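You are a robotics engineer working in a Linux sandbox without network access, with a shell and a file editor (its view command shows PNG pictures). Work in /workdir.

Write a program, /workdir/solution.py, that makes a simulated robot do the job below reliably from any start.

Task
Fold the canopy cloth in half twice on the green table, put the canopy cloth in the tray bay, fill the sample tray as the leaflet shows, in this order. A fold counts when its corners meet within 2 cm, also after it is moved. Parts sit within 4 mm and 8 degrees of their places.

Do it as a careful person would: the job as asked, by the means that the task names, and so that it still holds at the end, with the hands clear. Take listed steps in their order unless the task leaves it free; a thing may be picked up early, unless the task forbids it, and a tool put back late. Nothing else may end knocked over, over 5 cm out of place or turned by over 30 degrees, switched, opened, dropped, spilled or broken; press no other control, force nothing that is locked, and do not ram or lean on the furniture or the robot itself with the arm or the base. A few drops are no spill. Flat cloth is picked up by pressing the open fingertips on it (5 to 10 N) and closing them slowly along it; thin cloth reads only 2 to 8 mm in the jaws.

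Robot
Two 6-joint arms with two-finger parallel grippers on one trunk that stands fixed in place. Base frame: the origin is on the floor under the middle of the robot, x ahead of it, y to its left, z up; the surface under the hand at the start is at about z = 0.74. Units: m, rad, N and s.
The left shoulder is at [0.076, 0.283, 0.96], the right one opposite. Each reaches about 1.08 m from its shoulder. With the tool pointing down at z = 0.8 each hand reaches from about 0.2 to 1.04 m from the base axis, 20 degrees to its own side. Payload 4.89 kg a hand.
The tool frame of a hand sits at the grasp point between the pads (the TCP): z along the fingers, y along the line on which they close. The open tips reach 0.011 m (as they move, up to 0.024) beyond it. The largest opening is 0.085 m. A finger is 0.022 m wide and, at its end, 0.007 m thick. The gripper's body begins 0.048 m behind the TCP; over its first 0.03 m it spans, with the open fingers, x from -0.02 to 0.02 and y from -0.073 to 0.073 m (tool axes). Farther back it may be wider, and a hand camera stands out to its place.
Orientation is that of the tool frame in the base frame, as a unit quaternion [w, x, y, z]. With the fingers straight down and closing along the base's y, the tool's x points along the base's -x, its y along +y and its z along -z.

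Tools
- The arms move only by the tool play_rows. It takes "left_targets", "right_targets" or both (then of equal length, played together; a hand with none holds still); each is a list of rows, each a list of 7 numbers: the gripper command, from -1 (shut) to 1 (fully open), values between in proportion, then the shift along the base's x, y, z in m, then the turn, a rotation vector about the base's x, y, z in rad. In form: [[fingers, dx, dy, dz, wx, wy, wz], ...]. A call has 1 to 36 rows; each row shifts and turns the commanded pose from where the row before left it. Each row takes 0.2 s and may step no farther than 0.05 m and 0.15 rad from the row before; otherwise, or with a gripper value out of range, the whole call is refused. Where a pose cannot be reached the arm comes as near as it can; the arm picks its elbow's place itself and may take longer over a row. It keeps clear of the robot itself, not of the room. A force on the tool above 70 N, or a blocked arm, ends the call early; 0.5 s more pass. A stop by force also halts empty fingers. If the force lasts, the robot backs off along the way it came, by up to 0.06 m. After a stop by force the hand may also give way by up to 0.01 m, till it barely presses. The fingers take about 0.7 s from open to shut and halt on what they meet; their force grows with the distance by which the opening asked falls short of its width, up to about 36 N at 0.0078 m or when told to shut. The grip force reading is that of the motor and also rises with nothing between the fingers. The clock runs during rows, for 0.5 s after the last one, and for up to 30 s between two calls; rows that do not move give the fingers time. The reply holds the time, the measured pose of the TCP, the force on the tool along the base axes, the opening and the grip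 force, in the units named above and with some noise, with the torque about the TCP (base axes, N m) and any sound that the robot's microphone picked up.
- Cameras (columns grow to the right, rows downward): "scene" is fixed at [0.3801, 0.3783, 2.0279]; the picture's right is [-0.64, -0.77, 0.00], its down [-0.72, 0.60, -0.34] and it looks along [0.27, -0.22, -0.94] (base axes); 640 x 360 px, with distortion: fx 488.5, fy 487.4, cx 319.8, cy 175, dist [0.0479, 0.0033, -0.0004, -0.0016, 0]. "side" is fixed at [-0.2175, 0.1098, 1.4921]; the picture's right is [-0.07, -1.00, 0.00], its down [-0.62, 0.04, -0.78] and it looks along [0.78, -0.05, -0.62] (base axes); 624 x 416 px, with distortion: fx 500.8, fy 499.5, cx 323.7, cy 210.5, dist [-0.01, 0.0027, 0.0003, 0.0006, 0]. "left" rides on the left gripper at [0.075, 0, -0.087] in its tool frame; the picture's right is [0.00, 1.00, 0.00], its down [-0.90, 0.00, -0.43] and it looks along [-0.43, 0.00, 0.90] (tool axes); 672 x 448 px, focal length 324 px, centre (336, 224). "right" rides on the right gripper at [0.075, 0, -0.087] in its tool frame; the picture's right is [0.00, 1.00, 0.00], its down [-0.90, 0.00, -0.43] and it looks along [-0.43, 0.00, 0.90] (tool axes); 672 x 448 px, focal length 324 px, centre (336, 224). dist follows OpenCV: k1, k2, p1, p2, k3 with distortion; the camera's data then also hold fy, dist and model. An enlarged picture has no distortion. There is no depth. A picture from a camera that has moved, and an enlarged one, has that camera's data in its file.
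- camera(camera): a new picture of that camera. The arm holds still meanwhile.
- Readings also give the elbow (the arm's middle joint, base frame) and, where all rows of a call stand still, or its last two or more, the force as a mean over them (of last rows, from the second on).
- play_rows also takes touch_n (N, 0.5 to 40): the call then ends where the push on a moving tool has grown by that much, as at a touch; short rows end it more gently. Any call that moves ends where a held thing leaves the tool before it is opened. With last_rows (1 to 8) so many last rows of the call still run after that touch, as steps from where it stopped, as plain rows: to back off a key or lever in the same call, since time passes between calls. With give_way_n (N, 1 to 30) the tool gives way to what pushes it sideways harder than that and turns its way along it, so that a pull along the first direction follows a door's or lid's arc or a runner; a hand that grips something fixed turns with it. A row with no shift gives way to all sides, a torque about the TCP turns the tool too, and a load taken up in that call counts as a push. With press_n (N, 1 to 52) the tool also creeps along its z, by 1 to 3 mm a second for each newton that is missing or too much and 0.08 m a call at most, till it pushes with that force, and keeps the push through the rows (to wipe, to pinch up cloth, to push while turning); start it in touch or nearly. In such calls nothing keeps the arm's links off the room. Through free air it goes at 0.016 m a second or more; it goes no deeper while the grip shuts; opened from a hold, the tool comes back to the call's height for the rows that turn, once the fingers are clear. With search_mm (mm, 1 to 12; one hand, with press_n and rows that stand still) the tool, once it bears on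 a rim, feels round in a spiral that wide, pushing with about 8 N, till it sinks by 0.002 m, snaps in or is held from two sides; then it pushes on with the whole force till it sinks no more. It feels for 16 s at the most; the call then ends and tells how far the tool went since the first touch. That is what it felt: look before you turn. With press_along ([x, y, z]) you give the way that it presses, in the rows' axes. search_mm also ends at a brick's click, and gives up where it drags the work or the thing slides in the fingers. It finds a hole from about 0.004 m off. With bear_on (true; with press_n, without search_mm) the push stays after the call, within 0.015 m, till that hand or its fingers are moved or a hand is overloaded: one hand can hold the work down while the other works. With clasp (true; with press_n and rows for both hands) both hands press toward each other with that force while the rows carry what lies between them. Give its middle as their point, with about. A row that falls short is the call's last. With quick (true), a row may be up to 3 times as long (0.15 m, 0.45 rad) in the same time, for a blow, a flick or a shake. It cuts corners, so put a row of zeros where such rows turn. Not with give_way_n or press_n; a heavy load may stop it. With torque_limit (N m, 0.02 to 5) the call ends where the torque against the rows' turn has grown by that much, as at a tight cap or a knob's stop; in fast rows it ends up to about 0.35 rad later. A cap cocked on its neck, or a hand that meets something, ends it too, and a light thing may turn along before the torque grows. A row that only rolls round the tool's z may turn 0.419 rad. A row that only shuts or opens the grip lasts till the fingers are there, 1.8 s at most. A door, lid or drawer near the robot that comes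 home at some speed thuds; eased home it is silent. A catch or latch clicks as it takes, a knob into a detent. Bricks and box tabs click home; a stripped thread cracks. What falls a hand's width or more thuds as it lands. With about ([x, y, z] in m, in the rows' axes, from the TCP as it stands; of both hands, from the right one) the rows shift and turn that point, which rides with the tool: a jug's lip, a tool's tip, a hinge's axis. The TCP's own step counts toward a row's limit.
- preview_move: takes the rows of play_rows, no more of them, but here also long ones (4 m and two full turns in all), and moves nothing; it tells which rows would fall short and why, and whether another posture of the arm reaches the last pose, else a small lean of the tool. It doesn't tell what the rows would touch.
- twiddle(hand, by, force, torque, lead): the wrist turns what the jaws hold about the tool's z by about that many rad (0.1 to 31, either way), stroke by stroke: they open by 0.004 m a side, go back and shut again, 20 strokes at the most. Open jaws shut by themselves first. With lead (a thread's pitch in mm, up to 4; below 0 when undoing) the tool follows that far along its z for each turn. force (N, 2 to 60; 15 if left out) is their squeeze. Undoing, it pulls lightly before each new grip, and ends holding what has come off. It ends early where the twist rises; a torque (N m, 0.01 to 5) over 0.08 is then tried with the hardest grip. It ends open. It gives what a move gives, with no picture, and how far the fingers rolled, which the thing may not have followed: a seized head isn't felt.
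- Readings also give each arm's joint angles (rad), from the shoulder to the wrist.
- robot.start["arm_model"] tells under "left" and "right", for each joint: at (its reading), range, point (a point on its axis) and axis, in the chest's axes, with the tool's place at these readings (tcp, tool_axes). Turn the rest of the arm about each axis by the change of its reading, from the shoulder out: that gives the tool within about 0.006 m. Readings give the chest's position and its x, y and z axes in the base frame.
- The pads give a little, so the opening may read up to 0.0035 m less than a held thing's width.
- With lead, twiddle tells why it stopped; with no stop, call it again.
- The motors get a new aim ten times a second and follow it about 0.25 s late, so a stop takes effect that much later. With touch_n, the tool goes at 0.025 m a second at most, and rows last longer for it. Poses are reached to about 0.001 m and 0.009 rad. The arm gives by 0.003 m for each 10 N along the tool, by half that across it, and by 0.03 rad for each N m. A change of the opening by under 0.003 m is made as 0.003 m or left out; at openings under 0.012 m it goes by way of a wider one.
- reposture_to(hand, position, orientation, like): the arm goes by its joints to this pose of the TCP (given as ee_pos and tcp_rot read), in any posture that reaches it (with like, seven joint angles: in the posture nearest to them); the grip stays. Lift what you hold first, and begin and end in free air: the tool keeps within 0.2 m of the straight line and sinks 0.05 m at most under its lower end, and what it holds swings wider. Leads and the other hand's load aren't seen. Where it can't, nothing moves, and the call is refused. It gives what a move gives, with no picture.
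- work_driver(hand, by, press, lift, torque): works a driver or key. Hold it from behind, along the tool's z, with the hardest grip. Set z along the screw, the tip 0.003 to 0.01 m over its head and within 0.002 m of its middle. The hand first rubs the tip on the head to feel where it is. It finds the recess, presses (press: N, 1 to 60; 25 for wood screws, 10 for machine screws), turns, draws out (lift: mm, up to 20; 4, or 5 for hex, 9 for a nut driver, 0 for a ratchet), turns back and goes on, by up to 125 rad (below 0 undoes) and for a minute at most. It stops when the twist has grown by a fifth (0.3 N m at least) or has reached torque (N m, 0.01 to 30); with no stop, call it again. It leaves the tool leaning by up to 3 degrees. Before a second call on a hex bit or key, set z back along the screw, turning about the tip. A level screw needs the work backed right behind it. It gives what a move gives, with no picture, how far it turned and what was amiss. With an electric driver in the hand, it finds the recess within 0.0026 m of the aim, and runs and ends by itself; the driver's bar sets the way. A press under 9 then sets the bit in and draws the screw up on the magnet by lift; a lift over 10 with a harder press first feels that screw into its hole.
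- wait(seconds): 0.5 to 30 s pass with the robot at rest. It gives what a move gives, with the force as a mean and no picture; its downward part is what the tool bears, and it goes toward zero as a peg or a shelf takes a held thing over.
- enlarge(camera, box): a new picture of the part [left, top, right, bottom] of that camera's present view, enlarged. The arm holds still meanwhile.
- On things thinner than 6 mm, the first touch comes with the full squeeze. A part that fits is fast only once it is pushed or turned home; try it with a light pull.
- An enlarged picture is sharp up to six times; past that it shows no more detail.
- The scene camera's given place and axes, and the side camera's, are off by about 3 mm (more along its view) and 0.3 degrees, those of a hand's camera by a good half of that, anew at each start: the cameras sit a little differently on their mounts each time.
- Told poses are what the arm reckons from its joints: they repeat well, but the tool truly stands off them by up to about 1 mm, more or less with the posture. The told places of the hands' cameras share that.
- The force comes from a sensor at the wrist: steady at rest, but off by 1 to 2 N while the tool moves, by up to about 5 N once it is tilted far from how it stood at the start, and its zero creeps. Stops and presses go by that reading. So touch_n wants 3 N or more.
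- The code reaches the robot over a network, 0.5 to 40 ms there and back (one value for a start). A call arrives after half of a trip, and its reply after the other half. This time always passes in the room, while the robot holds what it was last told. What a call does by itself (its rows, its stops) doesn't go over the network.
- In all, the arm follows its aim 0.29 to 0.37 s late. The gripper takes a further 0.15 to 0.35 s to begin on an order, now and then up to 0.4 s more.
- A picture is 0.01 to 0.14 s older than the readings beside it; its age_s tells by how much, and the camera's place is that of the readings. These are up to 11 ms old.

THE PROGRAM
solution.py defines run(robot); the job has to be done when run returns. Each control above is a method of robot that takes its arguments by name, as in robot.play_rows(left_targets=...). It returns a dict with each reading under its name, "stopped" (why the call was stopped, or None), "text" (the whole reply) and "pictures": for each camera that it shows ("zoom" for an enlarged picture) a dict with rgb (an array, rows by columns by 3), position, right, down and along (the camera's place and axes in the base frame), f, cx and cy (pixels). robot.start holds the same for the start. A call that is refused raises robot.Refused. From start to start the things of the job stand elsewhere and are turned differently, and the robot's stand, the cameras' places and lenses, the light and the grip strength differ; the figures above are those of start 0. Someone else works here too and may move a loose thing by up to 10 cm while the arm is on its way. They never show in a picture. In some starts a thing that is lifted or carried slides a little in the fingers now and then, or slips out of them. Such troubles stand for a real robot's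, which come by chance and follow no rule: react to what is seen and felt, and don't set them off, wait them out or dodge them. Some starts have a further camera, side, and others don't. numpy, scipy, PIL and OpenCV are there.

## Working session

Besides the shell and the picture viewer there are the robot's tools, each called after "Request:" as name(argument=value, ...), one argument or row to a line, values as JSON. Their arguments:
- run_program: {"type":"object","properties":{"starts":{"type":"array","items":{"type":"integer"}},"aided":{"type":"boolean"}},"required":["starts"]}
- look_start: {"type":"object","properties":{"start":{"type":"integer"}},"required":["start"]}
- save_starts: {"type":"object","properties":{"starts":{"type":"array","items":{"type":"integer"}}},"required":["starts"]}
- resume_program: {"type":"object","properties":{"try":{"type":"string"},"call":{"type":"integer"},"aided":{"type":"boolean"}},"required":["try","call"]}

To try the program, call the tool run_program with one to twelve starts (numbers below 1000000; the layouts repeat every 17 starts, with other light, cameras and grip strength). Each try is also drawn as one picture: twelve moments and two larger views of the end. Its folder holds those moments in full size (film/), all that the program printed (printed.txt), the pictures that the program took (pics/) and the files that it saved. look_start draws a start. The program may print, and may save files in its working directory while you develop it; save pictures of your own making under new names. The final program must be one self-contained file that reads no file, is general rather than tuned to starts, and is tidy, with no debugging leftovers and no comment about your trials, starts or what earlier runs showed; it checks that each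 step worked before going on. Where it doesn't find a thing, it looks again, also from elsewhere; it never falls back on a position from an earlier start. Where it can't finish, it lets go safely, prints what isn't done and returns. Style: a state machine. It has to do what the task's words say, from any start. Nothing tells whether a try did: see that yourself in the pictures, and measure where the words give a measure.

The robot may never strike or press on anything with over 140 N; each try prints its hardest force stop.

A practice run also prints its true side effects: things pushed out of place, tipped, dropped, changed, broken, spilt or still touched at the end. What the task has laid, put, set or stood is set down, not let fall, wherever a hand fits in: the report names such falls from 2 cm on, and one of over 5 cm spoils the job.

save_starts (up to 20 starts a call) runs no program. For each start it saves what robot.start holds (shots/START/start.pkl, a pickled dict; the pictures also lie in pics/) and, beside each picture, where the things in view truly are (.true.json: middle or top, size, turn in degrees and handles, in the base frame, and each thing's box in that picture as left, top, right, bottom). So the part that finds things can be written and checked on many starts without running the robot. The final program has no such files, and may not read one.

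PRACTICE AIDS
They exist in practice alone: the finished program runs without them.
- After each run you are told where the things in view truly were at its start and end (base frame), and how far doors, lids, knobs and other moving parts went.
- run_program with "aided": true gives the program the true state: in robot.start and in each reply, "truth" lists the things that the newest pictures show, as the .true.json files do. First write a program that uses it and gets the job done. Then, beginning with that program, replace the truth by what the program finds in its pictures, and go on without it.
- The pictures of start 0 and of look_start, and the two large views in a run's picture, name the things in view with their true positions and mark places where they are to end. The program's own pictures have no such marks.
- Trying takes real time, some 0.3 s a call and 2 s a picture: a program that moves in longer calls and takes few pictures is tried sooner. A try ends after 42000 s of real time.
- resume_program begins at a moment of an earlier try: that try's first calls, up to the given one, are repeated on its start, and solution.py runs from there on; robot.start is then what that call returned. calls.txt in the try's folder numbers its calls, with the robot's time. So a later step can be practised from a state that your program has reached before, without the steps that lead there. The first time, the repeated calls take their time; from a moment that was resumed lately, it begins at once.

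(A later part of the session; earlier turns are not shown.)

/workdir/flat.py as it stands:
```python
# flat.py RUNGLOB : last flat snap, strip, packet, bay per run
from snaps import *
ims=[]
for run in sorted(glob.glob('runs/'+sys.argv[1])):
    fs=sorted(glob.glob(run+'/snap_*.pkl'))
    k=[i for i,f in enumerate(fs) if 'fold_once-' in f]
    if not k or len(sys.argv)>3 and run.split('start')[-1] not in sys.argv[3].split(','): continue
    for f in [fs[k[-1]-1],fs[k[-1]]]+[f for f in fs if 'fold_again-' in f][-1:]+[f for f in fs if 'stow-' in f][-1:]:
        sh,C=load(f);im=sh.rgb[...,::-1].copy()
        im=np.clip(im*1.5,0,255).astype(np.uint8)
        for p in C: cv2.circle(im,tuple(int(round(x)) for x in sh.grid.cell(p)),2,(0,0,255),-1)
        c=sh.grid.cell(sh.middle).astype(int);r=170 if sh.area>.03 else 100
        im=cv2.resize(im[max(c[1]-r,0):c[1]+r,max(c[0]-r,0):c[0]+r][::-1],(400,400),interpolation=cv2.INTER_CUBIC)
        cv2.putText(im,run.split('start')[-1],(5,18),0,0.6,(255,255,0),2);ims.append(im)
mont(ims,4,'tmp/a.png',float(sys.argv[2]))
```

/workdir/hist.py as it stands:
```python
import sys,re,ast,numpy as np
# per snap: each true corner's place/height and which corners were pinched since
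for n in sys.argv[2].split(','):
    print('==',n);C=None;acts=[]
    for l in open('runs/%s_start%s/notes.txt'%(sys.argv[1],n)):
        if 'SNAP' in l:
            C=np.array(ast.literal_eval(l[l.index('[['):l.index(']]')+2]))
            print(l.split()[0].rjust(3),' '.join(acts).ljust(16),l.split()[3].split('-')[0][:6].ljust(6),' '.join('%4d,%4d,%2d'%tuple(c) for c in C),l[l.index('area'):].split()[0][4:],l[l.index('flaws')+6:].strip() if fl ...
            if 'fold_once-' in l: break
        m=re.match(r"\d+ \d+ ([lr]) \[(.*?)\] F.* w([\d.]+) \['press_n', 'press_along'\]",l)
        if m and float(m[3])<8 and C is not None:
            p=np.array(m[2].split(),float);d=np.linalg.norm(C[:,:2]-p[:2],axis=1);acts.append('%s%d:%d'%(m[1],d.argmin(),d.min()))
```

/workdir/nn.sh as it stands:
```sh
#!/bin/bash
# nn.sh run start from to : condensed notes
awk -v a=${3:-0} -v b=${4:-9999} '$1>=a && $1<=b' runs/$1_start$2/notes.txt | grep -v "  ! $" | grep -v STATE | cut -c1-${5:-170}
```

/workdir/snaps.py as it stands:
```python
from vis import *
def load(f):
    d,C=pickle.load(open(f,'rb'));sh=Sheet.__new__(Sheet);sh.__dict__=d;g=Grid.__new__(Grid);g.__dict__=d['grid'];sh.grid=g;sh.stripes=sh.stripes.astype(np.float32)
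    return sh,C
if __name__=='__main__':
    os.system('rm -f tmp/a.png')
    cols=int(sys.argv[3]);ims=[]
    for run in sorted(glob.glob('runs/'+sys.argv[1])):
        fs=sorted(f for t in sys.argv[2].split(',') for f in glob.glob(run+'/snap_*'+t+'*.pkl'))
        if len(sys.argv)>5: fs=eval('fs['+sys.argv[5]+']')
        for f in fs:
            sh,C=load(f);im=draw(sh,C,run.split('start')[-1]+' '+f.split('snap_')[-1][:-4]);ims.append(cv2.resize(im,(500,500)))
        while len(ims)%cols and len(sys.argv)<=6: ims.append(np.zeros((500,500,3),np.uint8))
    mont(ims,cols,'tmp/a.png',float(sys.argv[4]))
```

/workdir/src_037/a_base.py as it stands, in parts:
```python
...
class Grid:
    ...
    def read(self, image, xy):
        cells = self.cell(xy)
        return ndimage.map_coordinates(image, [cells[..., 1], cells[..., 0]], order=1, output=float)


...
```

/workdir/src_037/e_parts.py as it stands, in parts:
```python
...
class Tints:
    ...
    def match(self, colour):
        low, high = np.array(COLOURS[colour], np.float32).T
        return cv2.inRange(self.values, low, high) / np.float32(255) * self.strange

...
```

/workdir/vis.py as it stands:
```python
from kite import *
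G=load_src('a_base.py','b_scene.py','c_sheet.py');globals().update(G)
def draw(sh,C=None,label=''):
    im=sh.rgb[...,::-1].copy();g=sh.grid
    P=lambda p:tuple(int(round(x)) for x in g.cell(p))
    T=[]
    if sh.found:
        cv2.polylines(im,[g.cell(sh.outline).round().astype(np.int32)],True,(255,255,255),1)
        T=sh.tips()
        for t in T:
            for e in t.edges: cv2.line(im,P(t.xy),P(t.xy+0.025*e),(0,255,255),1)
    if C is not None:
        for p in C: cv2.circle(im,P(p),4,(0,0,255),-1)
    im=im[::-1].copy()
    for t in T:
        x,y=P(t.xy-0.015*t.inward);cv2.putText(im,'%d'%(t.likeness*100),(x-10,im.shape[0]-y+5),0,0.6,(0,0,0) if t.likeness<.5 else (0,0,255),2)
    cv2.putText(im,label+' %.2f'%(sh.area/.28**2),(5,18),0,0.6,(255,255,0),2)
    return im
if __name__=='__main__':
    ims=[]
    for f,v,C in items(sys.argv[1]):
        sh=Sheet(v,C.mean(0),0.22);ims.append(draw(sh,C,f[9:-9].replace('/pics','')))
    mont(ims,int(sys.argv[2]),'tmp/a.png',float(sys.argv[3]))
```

```bash
cd /workdir; python3 flat.py '037*' 1 313,316,322,311,315
```

```text
(no output)
```

View /workdir/tmp/a.png

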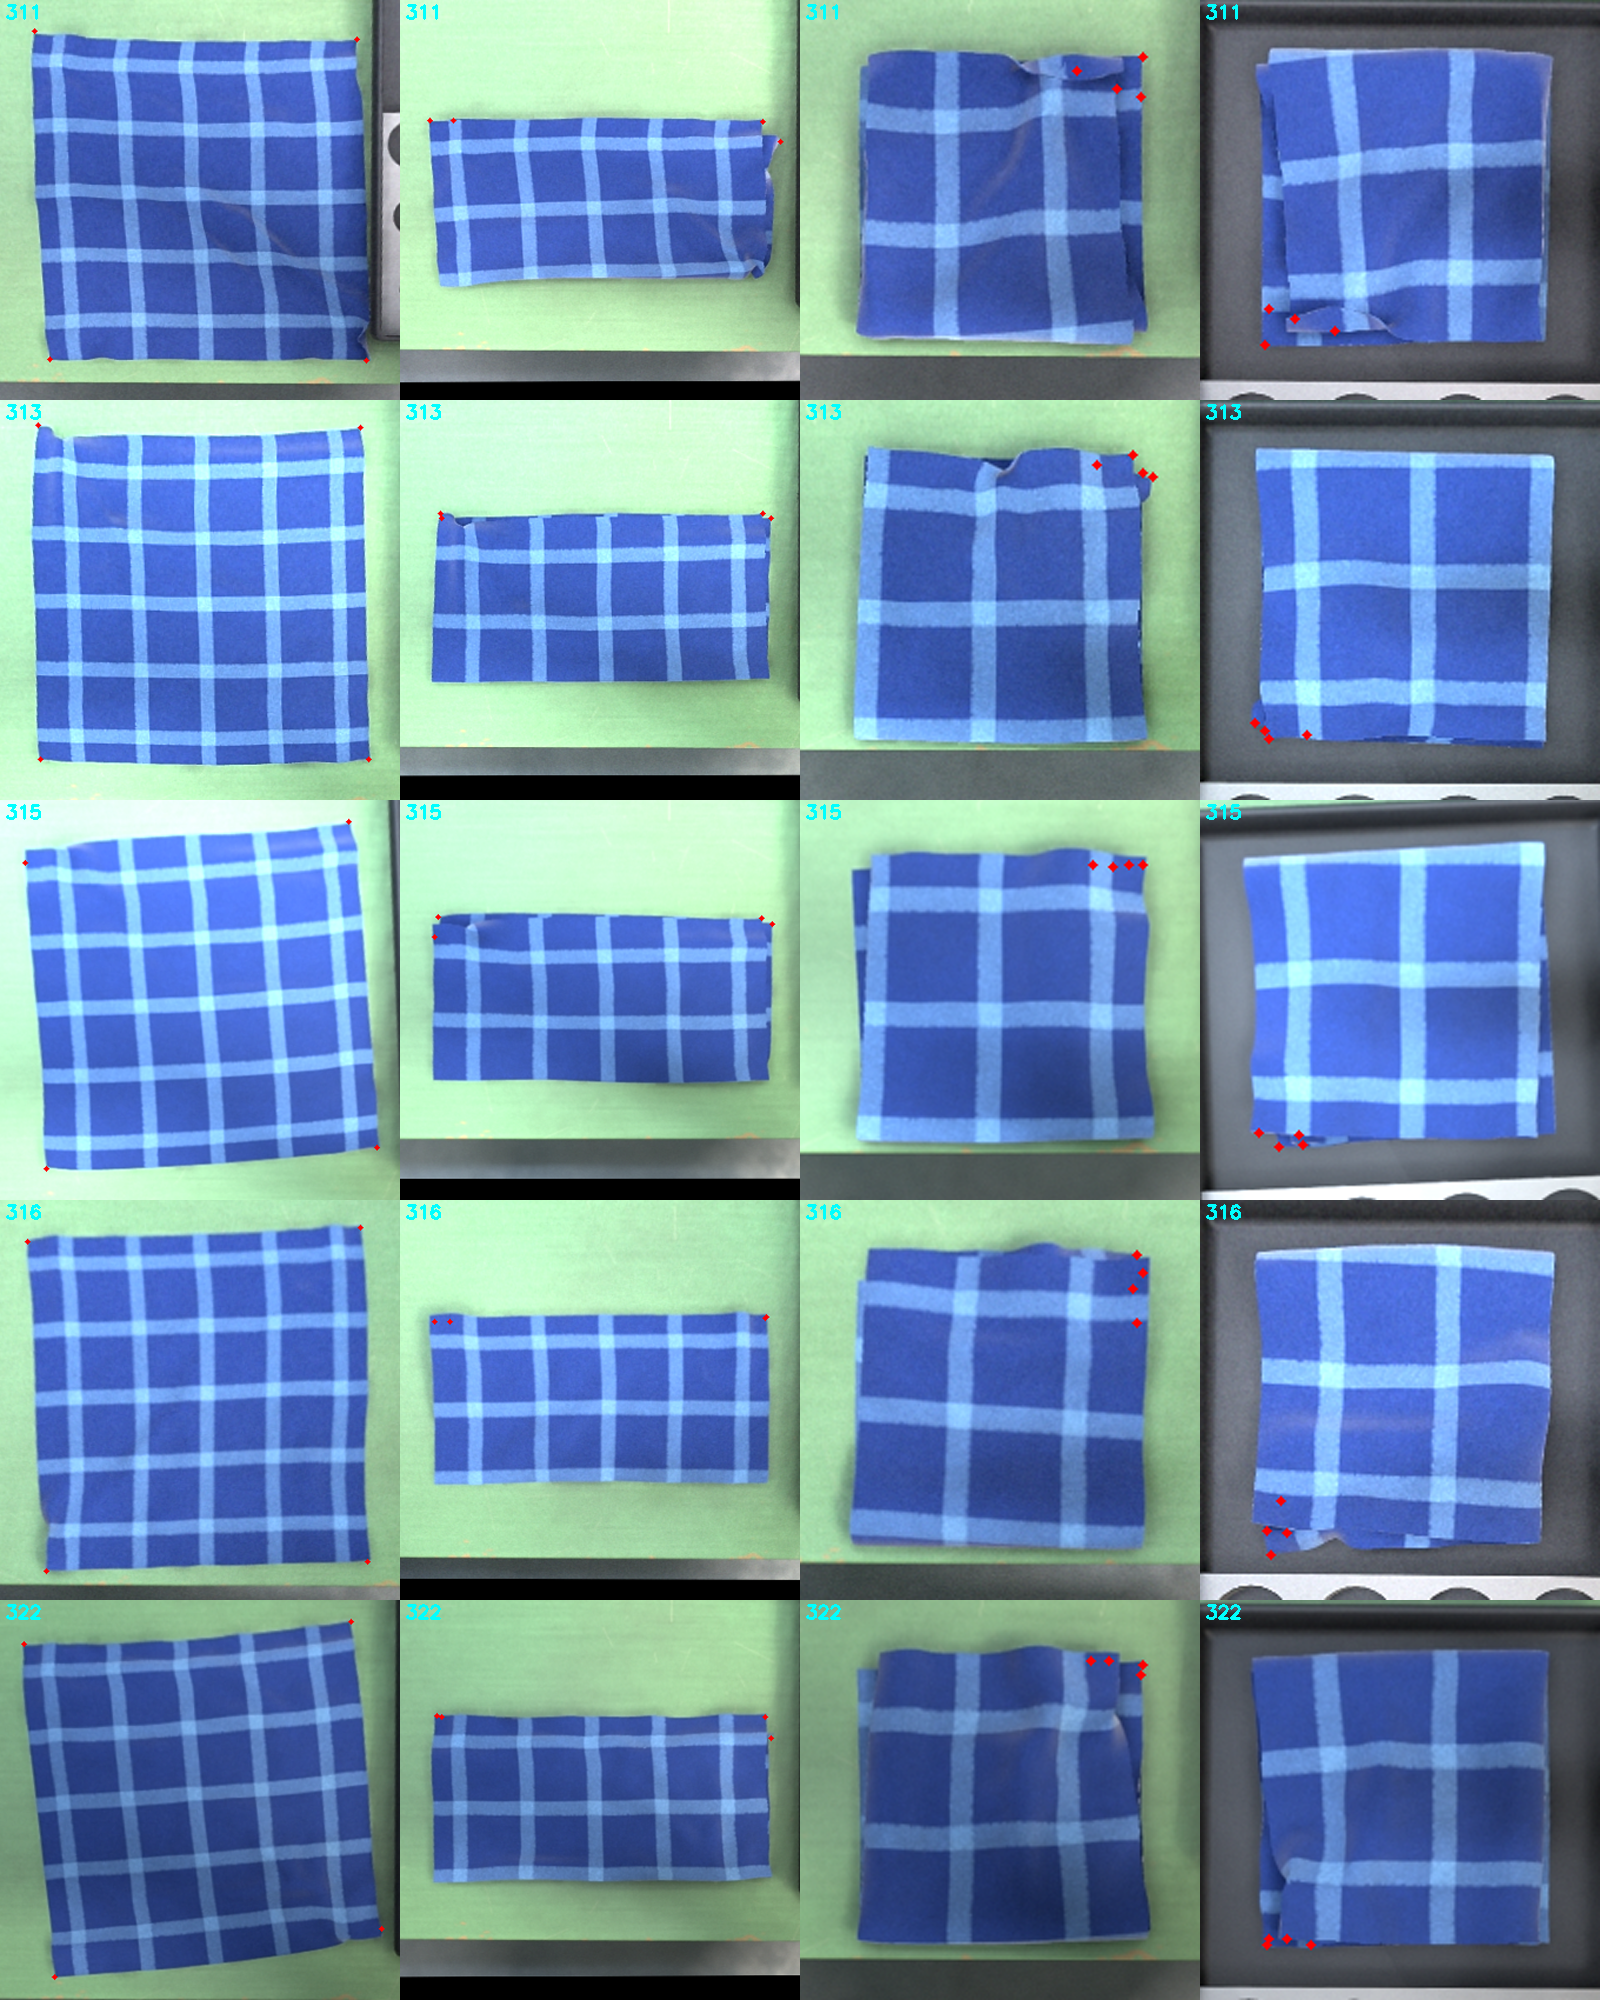

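```bash
cd /workdir; cat > flip.py <<'E'
import sys,re,ast,glob,numpy as np
# corners relative to the left fingertips through the second fold
for f in sorted(glob.glob('runs/%s/notes.txt'%sys.argv[1])):
    L=open(f).read().split('STATE fold_again')
    if len(L)<2 or len(sys.argv)>2 and f.split('start')[1][:3] not in sys.argv[2]: continue
    print(f[5:17],open(f.replace('notes','end')).read().strip().split('\n')[-1]);tip=None;mov=None;rows=[]
    for l in L[-1].split('STATE')[0].split('\n'):
        m=re.match(r"\d+ \d+ l \[(.*?)\]",l)
        if m: tip=np.array(m[1].split(),float)
        if '[[' in l:
            C=np.array(ast.literal_eval(l[l.index('[['):l.index(']]')+2]))
            if mov is None: o=np.argsort(C[:,1]);mov=sorted(o[:2],key=lambda k:C[k,2]);sta=o[2:]
            print('  tip %4d %4d %3d'%tuple(tip),'| moving',*['%4d,%4d,%4d '%tuple(C[k]-tip) for k in mov],'| still',*['%4d,%4d,%2d '%tuple(C[k]) for k in sta])
E
python3 flip.py '037*' 313,316,322,315,317,309
```

```text
037_start309 END [ 3. -1.  0.] [  88. -188.    0.] 0.02
  tip   15 -343   2 | moving   64, -11,   2    65, -13,   4  | still   81, -75, 5    82, -70, 1 
  tip   22 -453  27 | moving   59, -16, -13    57, -19, -10  | still   87,-193, 5    88,-188, 1 
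  tip   21 -330 121 | moving   62, -13,   8    65,  -3,  12  | still   87,-193, 5    88,-188, 1 
  tip   25 -231  58 | moving   51,  20, -15    52,  31, -17  | still   87,-193, 5    88,-188, 1 
  tip   24 -208  11 | moving   62,  12,  -4    62,  17,  -6  | still   86,-191, 4    88,-188, 1 
  tip   24 -213  18 | moving   62,  16, -11    63,  21, -13  | still   86,-191, 4    88,-188, 1 
  tip   24 -183 117 | moving   65, -15,-112    66, -10,-114  | still   86,-191, 3    88,-188, 1 
037_start313 END [ 2. -9.  0.] [  72. -197.    0.] -0.07
  tip   16 -342   0 | moving   56, -17, -11    67, -11,   0  | still   69, -79, 1    74, -78, 1 
  tip    5 -451  28 | moving   48, -27, -14    57, -22, -16  | still   68,-200, 1    73,-201, 1 
  tip    6 -330 120 | moving   59,   2,  15    65,  13,   8  | still   68,-200, 1    73,-201, 1 
  tip    4 -234  59 | moving   54,  23,  -3    45,  33, -23  | still   68,-200, 1    73,-201, 1 
  tip    6 -210  11 | moving   57,  18,   3    39,  16,  -8  | still   68,-199, 1    73,-201, 1 
  tip    5 -216  16 | moving   57,  25,   2    41,  21, -13  | still   68,-199, 1    73,-201, 1 
  tip    8 -186 116 | moving   56,  -4,-110    38,  -9,-113  | still   68,-199, 1    73,-201, 1 
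037_start315 END [-5.  2.  0.] [  77. -179.    0.] 0.06
  tip   17 -336   1 | moving   61, -10, -17    68, -10,   0  | still   75, -69, 1    58, -67, 3 
  tip   19 -446  28 | moving   51, -23, -25    61, -18, -17  | still   74,-187, 1    57,-187, 2 
  tip   18 -324 121 | moving   64, -13,   2    60,  29,   0  | still   74,-187, 1    57,-187, 2 
  tip   17 -224  59 | moving   58,  24, -10    41,  33, -33  | still   74,-187, 1    57,-187, 2 
  tip   14 -201  12 | moving   64,  15,   3    51,  14,  -3  | still   74,-187, 1    56,-187, 2 
  tip   14 -207  17 | moving   66,  20,  -3    52,  19,  -8  | still   74,-187, 1    56,-187, 2 
  tip   13 -177 117 | moving   68, -10,-104    53, -11,-108  | still   74,-187, 1    56,-187, 2 
037_start316 END [ 2. -3.  0.] [   0. -196.    0.] 0.04
  tip  -59 -346   2 | moving   67, -15,  -7    68, -16,  -3  | still   -1, -94,10    -2, -81,12 
  tip  -66 -459  27 | moving   55, -25, -19    66, -22,  -3  | still    0,-219,10     0,-207,12 
  tip  -65 -335 122 | moving   56, -28,  13    69,  -6,  15  | still    0,-219,10    -1,-206,12 
  tip  -63 -237  59 | moving   67,  10,  10    64,  29,  -2  | still    0,-219,10    -1,-206,12 
  tip  -63 -214  12 | moving   63,  15,  11    59,  27,  -6  | still   -1,-222, 4    -2,-205, 1 
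  tip  -64 -221  17 | moving   65,  21,   8    60,  34, -12  | still    0,-222, 4    -3,-205, 1 
  tip  -65 -191 116 | moving   68,  -6, -97    65,   3,-115  | still    0,-222, 5    -2,-205, 1 
037_start317 END [ 7. -7.  0.] [  63. -187.    0.] -0.06
  tip    0 -331   2 | moving   62, -17,  -8    64,  -7,  11  | still   56, -66, 2    54, -65, 0 
  tip   -9 -443  28 | moving   54, -28, -13    63, -11,  -3  | still   62,-192, 2    60,-190, 0 
  tip   -8 -320 122 | moving   64,  -5,  16    63,  14,   5  | still   62,-192, 2    60,-190, 0 
  tip   -3 -221  60 | moving   61,  19,   5    56,  21, -15  | still   62,-192, 2    60,-190, 0 
  tip   -3 -198  11 | moving   62,  15,  11    63,  10,  -3  | still   62,-191, 1    61,-190, 0 
  tip   -3 -204  16 | moving   61,  20,  11    63,  15,  -5  | still   62,-191, 1    61,-190, 0 
  tip   -1 -174 116 | moving   61,  -8, -98    63, -16,-114  | still   62,-191, 1    61,-190, 0 
037_start322 END [-1.  2.  0.] [  76. -180.    0.] 0.03
  tip   10 -337   1 | moving   67, -16,   0    52, -21,   5  | still   77, -77, 1    78, -72, 3 
  tip   14 -443  27 | moving   66, -19,  -3    50, -17,  11  | still   76,-189, 1    76,-184, 3 
  tip   14 -325 120 | moving   68,  -2,  12    52,   4,  17  | still   76,-189, 1    77,-184, 3 
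  tip   13 -223  58 | moving   39,  36, -33    44,  29,  -6  | still   76,-189, 1    77,-184, 3 
  tip   13 -201  11 | moving   39,  20,  -1    49,  22,  -3  | still   78,-189, 1    79,-184, 4 
  tip   13 -207  17 | moving   39,  25,  -6    48,  25, -15  | still   78,-189, 1    79,-184, 4 
  tip   13 -177 117 | moving   40,  -5,-110    49,  -5,-115  | still   78,-189, 1    79,-184, 4 
```

```bash
cd /workdir; cat vw.py; grep -n "STATE fold_again" runs/037_start313/notes.txt runs/037_start322/notes.txt; ls runs/037_start313/view_1[4-6]* runs/037_start322/view_3[01]*
```

```text
# vw.py cols scale file... : crops of saved views around the cloth, truth corners numbered
from vis import *
def loadv(f):
    d,T,yaw,P=pickle.load(open(f,'rb'));v=View.__new__(View);v.__dict__=d;v.rgb=cv2.imdecode(d['rgb'],1);v.free=cv2.imdecode(d['free'],0);return v,T,P
if __name__=='__main__':
    ims=[]
    for f in sys.argv[3:]:
        v,T,P=loadv(f);im=v.rgb[...,::-1].copy()
        if 'canopy cloth' in T and 'own_corners' in T['canopy cloth']:
            for k,p in enumerate(v.pixel(T['canopy cloth']['own_corners'])):
                p=tuple(int(x) for x in p);cv2.circle(im,p,3,(0,0,255),1);cv2.putText(im,str(k),(p[0]+5,p[1]),0,0.5,(0,255,255),1)
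        cv2.putText(im,f.split('runs/')[-1][:-4],(5,18),0,0.55,(255,255,0),1);ims.append(im)
    mont(ims,int(sys.argv[1]),'tmp/a.png',float(sys.argv[2]))
runs/037_start313/notes.txt:145:138 278 STATE fold_again 
runs/037_start322/notes.txt:335:299 637 STATE fold_again 
runs/037_start313/view_140_left.pkl
runs/037_start313/view_145_left.pkl
runs/037_start313/view_147_left.pkl
runs/037_start313/view_149_left.pkl
runs/037_start313/view_150_left.pkl
runs/037_start313/view_152_left.pkl
runs/037_start313/view_154_left.pkl
runs/037_start313/view_156_left.pkl
runs/037_start313/view_158_left.pkl
runs/037_start313/view_160_left.pkl
runs/037_start313/view_162_left.pkl
runs/037_start313/view_168_left.pkl
runs/037_start322/view_301_left.pkl
runs/037_start322/view_306_left.pkl
runs/037_start322/view_308_left.pkl
runs/037_start322/view_310_left.pkl
runs/037_start322/view_311_left.pkl
runs/037_start322/view_313_left.pkl
runs/037_start322/view_315_left.pkl
runs/037_start322/view_317_left.pkl
runs/037_start322/view_319_left.pkl
```

```bash
cd /workdir; python3 hist.py 037 312,318,320 | cut -c1-140; cat crn.py
```

```text
== 312
 23                  calibr -169,-246,15  -93,-177, 1  -42, -73, 1 -121, -74, 1 0.29 
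 29                  spread  -89, -49,11  -16,-113, 0   84,-187, 1   77, -95, 1 0.30 
 35                  spread -141,-197,11  -57,-139, 0   59, -48, 1  -54,  -8, 1 0.34 
 54 l0:61 r3:48      spread -202, -65,22 -249,-215, 1   14,-291, 4   56, -28, 2 0.75 
 60                  spread -125,-263,18   26,-302, 2   99,-142, 9  -61, -13, 3 0.54 
 66                  spread    8,-213,17   86, -78, 2  -39,  30, 9 -209, -78, 3 0.53 
 87 l3:50 r1:44      spread -139,-288, 1   13,-115, 1 -172,-210, 1 -355,-122, 1 0.58 
 93                  spread -176, -39, 1 -138,-280, 1 -102, -73, 1   32,  26, 1 0.51 
 99                  spread -136, -37, 1 -147,-279, 1  -67, -86, 1   87, -21, 1 0.53 
112 l3:52            spread -216,-265,26 -127,-315, 4 -196,-245, 8 -212, -25, 1 0.38 
118                  spread   14,-167,26   84,-111, 7   -1,-145, 5 -220, -82, 1 0.39 
137 l3:53 r1:52      spread -138,-256, 1   37,-112, 1 -127,-215, 1 -316, -81, 1 0.51 
143                  spread -149, -24, 1 -182,-253, 1 -128, -64, 1  100, -49, 1 0.51 
165 l2:34 r3:46      spread -218, -25, 4 -209,-272, 9   58,-303, 1   56, -19, 5 0.94 [19. 21.  7.  6.]
215                  smooth -236, -39, 1 -234,-284, 1   30,-320, 1   38, -38, 4 0.93 [18. 20.  8.  8.]
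237 l0:46 r3:43      spread -229, -24, 1 -194,-291, 1   38,-314, 1   47, -28, 3 0.93 [18. 21.  9.  5.]
287                  smooth -232, -26, 1 -193,-289, 1   37,-309, 1   44, -24, 3 0.93 [18. 20.  8.  6.]
309 l0:47 r3:43      spread -230, -27, 1 -190,-292, 1   45,-309, 1   45, -21, 3 0.94 [16. 19. 10.  7.]
359                  smooth -231, -28, 1 -186,-289, 1   45,-304, 1   44, -18, 2 0.94 [18. 20.  9.  4.]
381 l0:47 r3:44      spread -223, -30, 1 -190,-291, 1   40,-317, 1   59, -31, 2 0.94 [17. 20.  5. 10.]
431                  smooth -238, -17, 1 -193,-281, 1   34,-301, 1   42, -15, 2 0.93 [20. 21.  7. 12.]
453 l0:48 r3:45      spread -234, -38, 1 -191,-294, 1   41,-312, 1   44, -27, 2 0.91 [20. 23. 14. 13.]
507                  smooth -235, -32, 1 -190,-290, 1   40,-309, 1   43, -23, 2 0.93 [18. 23. 10. 13.]
== 318
 23                  calibr -238,-169,13 -138,-144, 1  -13, -65, 1 -127, -82,25 0.31 
 29                  spread   89, -66,13  -14, -63, 1 -169, -66, 1  -38,-133, 2 0.35 
 48 l2:62 r0:50      spread   24, -57,12 -153,-245, 1 -270,-126,13 -123,-191, 2 0.42 
 54                  spread  -61,-299,11 -169, -69, 1  -20,  -7,12 -120,-104, 3 0.41 
 60                  spread -153, -33,11   94,-106, 1   54,-233,12   36,-115, 3 0.39 
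 79 l0:53 r3:23      spread -223, -55, 7   41, -12, 1   32,-283, 6  -38,-139, 2 0.59 
 85                  spread -198,-228, 6 -179, -39, 1   95, -45, 6  -58,-100, 7 0.50 
107 l1:46 r2:44      spread -190,-292, 1 -223, -24, 1   57, -28, 1   42,-307, 1 0.97 [31. 11.  7.  6.]
129 l1:45 r2:44      spread -185,-296, 2 -223, -28, 1   56, -27, 1   49,-307, 1 0.97 [31. 11.  6.  4.]
151 l1:46 r2:43      spread -186,-296, 2 -223, -27, 1   56, -28, 1   48,-308, 1 0.97 [31. 10.  6.  4.]
173 l1:45 r2:45      spread -185,-296, 2 -223, -27, 1   56, -28, 1   49,-306, 1 0.97 [31. 11.  6.  5.]
195 l1:46 r2:43      spread -184,-295, 2 -223, -28, 1   56, -27, 2   50,-306, 1 0.97 [31. 12.  6.  4.]
217 l1:46 r2:44      spread -178,-291, 2 -208, -23, 1   65, -25, 3   54,-300, 1 0.94 [35. 12. 10.  5.]
239 l1:50 r2:43      spread -186,-294, 2 -227, -25, 1   46, -22, 8   48,-302, 1 0.97 [30.  8. 10.  4.]
261 l1:48 r2:45      spread -184,-295, 2 -226, -26, 1   51, -26, 7   50,-305, 1 0.97 [32. 10.  8.  1.]
283 l1:48 r2:43      spread -185,-293, 2 -225, -25, 1   53, -25, 7   50,-304, 1 0.97 [30.  7.  7.  4.]
305 l1:47 r2:43      spread -187,-294, 2 -223, -25, 1   58, -28, 7   47,-308, 1 0.98 [30.  9.  1.  3.]
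327 l1:46 r2:45      spread -185,-295, 2 -223, -27, 1   55, -27, 5   50,-302, 1 0.96 [32.  8.  5.  3.]
349 l1:46 r2:44      spread -182,-294, 2 -224, -27, 1   52, -25, 4   53,-302, 1 0.96 [32. 10.  9.  2.]
371 l1:46 r2:44      spread -180,-292, 2 -222, -27, 2   55, -22, 4   53,-305, 1 0.97 [30. 11.  9.  6.]
393 l1:47 r2:46      spread -192,-291, 2 -223, -24, 2   56, -28, 6   42,-309, 1 0.97 [31. 10.  4.  5.]
== 320
 24                  calibr -142,-257, 9 -100,-179, 1  -41,-109, 0  -94,-166,20 0.26 
 43 l1:45 r2:41      spread -174, -44, 1  -33,-253, 1   47,-110, 1  -26,-137, 1 0.58 
 49                  spread   66, -32, 1 -160, -17, 1 -104,-182, 1  -83,-121, 3 0.58 
 68 l1:44 r0:29      spread  101, -33, 1 -170, -38, 1 -164,-238, 1   92,-216, 2 0.74 
 74                  spread   94,-297, 1   64, -80, 1 -123, -69, 1  -94,-301, 2 0.62 
 80                  spread -147,-237, 1   70,-202, 1   40, -29, 1 -159,-133, 2 0.54 
 99 l0:54 r2:21      spread -267, -93, 1  -55,-239, 1  119, -86, 1 -117,-241, 4 0.46 
105                  spread   84,-310, 1   44, -47, 1 -134,  13, 4   90, -91, 4 0.47 
126 l2:42 r1:46      spread   82,-286, 1   76, -23, 1 -195, -76, 5 -193,-261, 1 0.82 
132                  spread -195, -67, 1 -170,-315, 3   74,-224, 1  -26, -61, 1 0.62 
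151 l1:48 r3:52      spread  -82,-206, 3 -246, -87, 1  -48,-273, 8   95, -81, 1 0.43 
157                  spread -118, -60, 1   91, -30, 1 -188, -36, 6  -97,-268, 1 0.44 
178 l0:29 r1:60      spread  125,-264,21   97,   6, 4 -173, -30, 5 -133,-292, 1 0.91 [14. 16. 16. 17.]
232                  smooth  154,-280,13  116,  -2, 3 -158, -33, 5 -117,-309, 1 0.97 [5. 7. 6. 6.]
243 l1:190           spread   -6,-240, 6   -4,-126, 0 -127, -93,14  -72,-217, 5 0.27 
249                  spread  -95, -58, 6   -2,-129, 0   90, -40,13  -36, -16, 5 0.26 
255                  spread  -89, -51, 6   -2,-131, 0   97, -52,13  -26, -14, 5 0.26 
268 l3:43            spread -199, -27, 2 -207,-256, 0  -95,-170, 8 -179,-213, 1 0.35 
274                  spread -190, -99, 1   55,-190, 8  -36, -36, 8   -5,-131, 1 0.39 
295 r1:63            spread -203, -47, 2   48,-123, 9  100,-215, 1 -180,-215, 2 0.67 
301                  spread   87,-209, 7 -142,-127, 9 -166, -25, 1   61, -82, 1 0.58 
315 l2:43 r3:47      spread   90,-222, 7 -140,-127,12 -151, -25, 1   63, -79, 1 0.59 
# crn.py cols "run:start:call:corner" ... : crops around a true corner from saved views
from vw import *
ims=[]
for a in sys.argv[2:]:
    r,n,c,k=a.split(':');f=glob.glob('runs/%s_start%s/view_%03d_*.pkl'%(r,n,int(c)))[0];v,T,P=loadv(f);C=T['canopy cloth']['own_corners'][int(k)]
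    p=v.pixel(C);s=v.focal[0]/np.linalg.norm(C-v.eye)*0.06
    M=np.array([[200/s,0,200-p[0]*200/s],[0,200/s,200-p[1]*200/s]]);im=cv2.warpAffine(v.rgb[...,::-1].copy(),M,(400,400),flags=cv2.INTER_CUBIC)
    im=np.clip(im*1.4,0,255).astype(np.uint8);cv2.circle(im,(200,200),3,(0,0,255),1)
    cv2.putText(im,a+' z%d'%(C[2]*1000),(5,18),0,0.6,(255,255,0),2);ims.append(im)
mont(ims,int(sys.argv[1]),'tmp/a.png',1)
```

```bash
cd /workdir; python3 crn.py 4 037:312:165:1 037:312:165:0 037:312:237:1 037:312:237:0 037:318:107:0 037:318:305:0 037:322:273:0 037:319:156:0 037:315:122:0 037:316:204:0 037:311:305:0 037:314:222:0; ./nn.sh 037 320 228 244 150; ./nn.sh 037 320 300 316 150;  ./nn.sh 037 318 107 129 150
```

```text
228 501 l [-152.  -43.   22.] F[ 1. -0. -0.] w0.0 []
229 503 l [-161.  -37.    2.] F[ 1. -0.  1.] w0.0 ['touch_n']
230 504 l [-160.  -37.   71.] F[ 1.  0. -0.] w0.0 []
231 507 l [  -1. -197.  490.] F[ 1. -0.  0.] w85.1 []
232 507 SNAP smooth-inspect_flat [[154, -280, 13], [116, -2, 3], [-158, -33, 5], [-117, -309, 1]] top13 pairs[273, 276, 398] area0.97 sides [278. 273.
233 510 l [   4. -156.  195.] F[1. 0. 1.] w36.5 []
234 511 l [   4. -157.   66.] F[ 1. -0.  0.] w36.8 []
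235 515 l [   4. -156.    1.] F[ 1. -0.  2.] w36.8 ['touch_n']
236 523 l [   4. -156.    2.] F[ 2. -1.  7.] w1.9 ['press_n', 'press_along']
237 526 l [   5. -156.  299.] F[ 1. -0. -0.] w1.9 []
238 530 l [-16. -80.  29.] F[ 1. -0.  1.] w1.9 []
239 532 l [-16. -80.   5.] F[ 0. -0.  2.] w1.9 ['touch_n']
240 534 l [-16. -80.   3.] F[ 1. -1.  3.] w45.4 ['press_n', 'press_along']
241 536 l [-16. -80. 122.] F[ 1. -1.  0.] w46.1 []
242 539 l [   2. -201.  489.] F[ 1. -0. -0.] w84.8 []
243 539 SNAP spread-inspect_flat [[-6, -240, 6], [-4, -126, 0], [-127, -93, 14], [-72, -217, 5]] top44 pairs[70, 113, 191] area0.27 sides [149. 191. 1
244 543 l [ -24. -133.   31.] F[ 1. -1.  0.] w74.9 []
300 675 l [ -22. -221.  487.] F[1. 1. 0.] w85.1 []
301 675 SNAP spread-inspect_flat [[87, -209, 7], [-142, -127, 9], [-166, -25, 1], [61, -82, 1]] top30 pairs[106, 129, 313] area0.58 sides [278. 168. 2
302 678 l [-141.  -36.  142.] F[0. 1. 1.] w35.5 r [  44. -107.  142.] F[ 1. -0.  2.] w36.5 []
303 680 l [-142.  -37.   16.] F[1. 0. 1.] w35.5 r [  43. -107.   17.] F[ 1. -0.  1.] w36.5 []
304 681 l [-142.  -37.    4.] F[0. 0. 3.] w35.8 ['touch_n']
305 683 r [  43. -107.    5.] F[ 0. -0.  2.] w36.8 ['touch_n']
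306 685 l [-126.  -42.    4.] F[-1.  1.  7.] w7.0 ['press_n', 'press_along']
307 688 r [  41. -125.    5.] F[-1.  1.  8.] w1.9 ['press_n', 'press_along']
308 688 l [-124.  -43.   20.] F[0. 0. 0.] w0.0 r [  42. -125.   20.] F[0. 0. 1.] w1.9 []
308 688   ! stopped in row 2 (left hand): the held thing left the tool; the commanded pose is now the measured one
309 690 r [  41. -125.    5.] F[0. 0. 2.] w1.9 ['touch_n']
310 693 r [  44. -102.    4.] F[ 1. -0.  2.] w46.4 ['press_n', 'press_along']
311 694 l [-125.  -43.   21.] F[1. 0. 1.] w35.8 r [  44. -102.    4.] F[0. 0. 2.] w46.4 []
312 696 l [-124.  -43.  140.] F[1. 1. 1.] w35.8 r [  43. -102.  124.] F[ 1. -0.  1.] w46.4 []
313 699 r [ 543. -144.  301.] F[ 0. -1.  0.] w46.4 []
314 702 l [ -18. -201.  486.] F[ 0. -0.  0.] w85.1 []
315 702 SNAP spread-inspect_flat [[90, -222, 7], [-140, -127, 12], [-151, -25, 1], [63, -79, 1]] top24 pairs[103, 145, 312] area0.59 sides [295. 177. 
316 705 l [  18. -534.  313.] F[1. 0. 0.] w85.1 r [ 543. -144.  301.] F[-0. -1.  0.] w46.4 []
107 243 SNAP spread-inspect_flat [[-190, -292, 1], [-223, -24, 1], [57, -28, 1], [42, -307, 1]] top21 pairs[232, 270, 388] area0.97 sides [268. 280. 2
108 247 l [-196.  -35.  140.] F[1. 0. 0.] w36.4 r [ 30. -36. 143.] F[-0.  1.  0.] w36.0 []
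109 249 l [-195.  -36.   14.] F[0. 0. 0.] w36.4 r [ 30. -36.  17.] F[-1.  1.  1.] w36.0 []
110 250 l [-195.  -35.    2.] F[-0.  0.  2.] w36.4 ['touch_n']
111 252 r [ 30. -36.   5.] F[-1.  1.  2.] w36.0 ['touch_n']
112 254 l [-179.  -34.    2.] F[-2.  1.  8.] w2.0 ['press_n', 'press_along']
113 257 r [ 13. -36.   5.] F[1. 1. 6.] w2.0 ['press_n', 'press_along']
114 258 l [-177.  -35.   18.] F[-0.  0. -1.] w2.0 r [ 12. -37.  20.] F[-0.  1. -0.] w1.6 []
115 260 l [-177.  -36.  158.] F[-0.  1. -1.] w2.0 r [ 12. -37. 160.] F[-0.  2.  0.] w1.6 []
116 262 l [-162. -262.  320.] F[ 0.  1. -0.] w2.0 r [  17. -262.  321.] F[0. 1. 0.] w1.6 []
117 264 l [-193. -261.  320.] F[ 2.  0. -0.] w2.0 ['touch_n']
118 270 l [-188.  -42.   19.] F[1. 0. 0.] w2.0 r [ 18. -42.  18.] F[-1.  1.  1.] w2.0 []
119 272 l [-188.  -42.    2.] F[1. 1. 2.] w2.0 ['touch_n']
120 274 r [ 18. -42.   5.] F[-1.  2.  2.] w1.6 ['touch_n']
121 276 l [-211.  -41.    1.] F[ 0. -1.  4.] w46.0 ['press_n', 'press_along']
122 278 l [-242.  -42.    1.] F[3. 1. 4.] w46.4 ['press_n', 'press_along']
123 279 l [-242.  -42.    0.] F[ 3. -2.  8.] w46.4 ['press_n', 'press_along', 'bear_on']
124 282 r [ 41. -42.   4.] F[-1.  1.  0.] w46.4 ['press_n', 'press_along']
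125 284 r [ 72. -42.   3.] F[-5.  1.  4.] w47.2 ['press_n', 'press_along']
126 285 l [-243.  -42.  116.] F[-0.  0. -0.] w45.6 r [ 73. -42. 121.] F[-0.  2. -0.] w46.4 []
127 289 r [ 553. -424.  302.] F[-0.  0.  0.] w46.4 []
128 293 l [ -74. -241.  486.] F[-0.  1. -0.] w85.2 []
129 293 SNAP spread-inspect_flat [[-185, -296, 2], [-223, -28, 1], [56, -27, 1], [49, -307, 1]] top21 pairs[234, 271, 390] area0.97 sides [268. 280. 2
```

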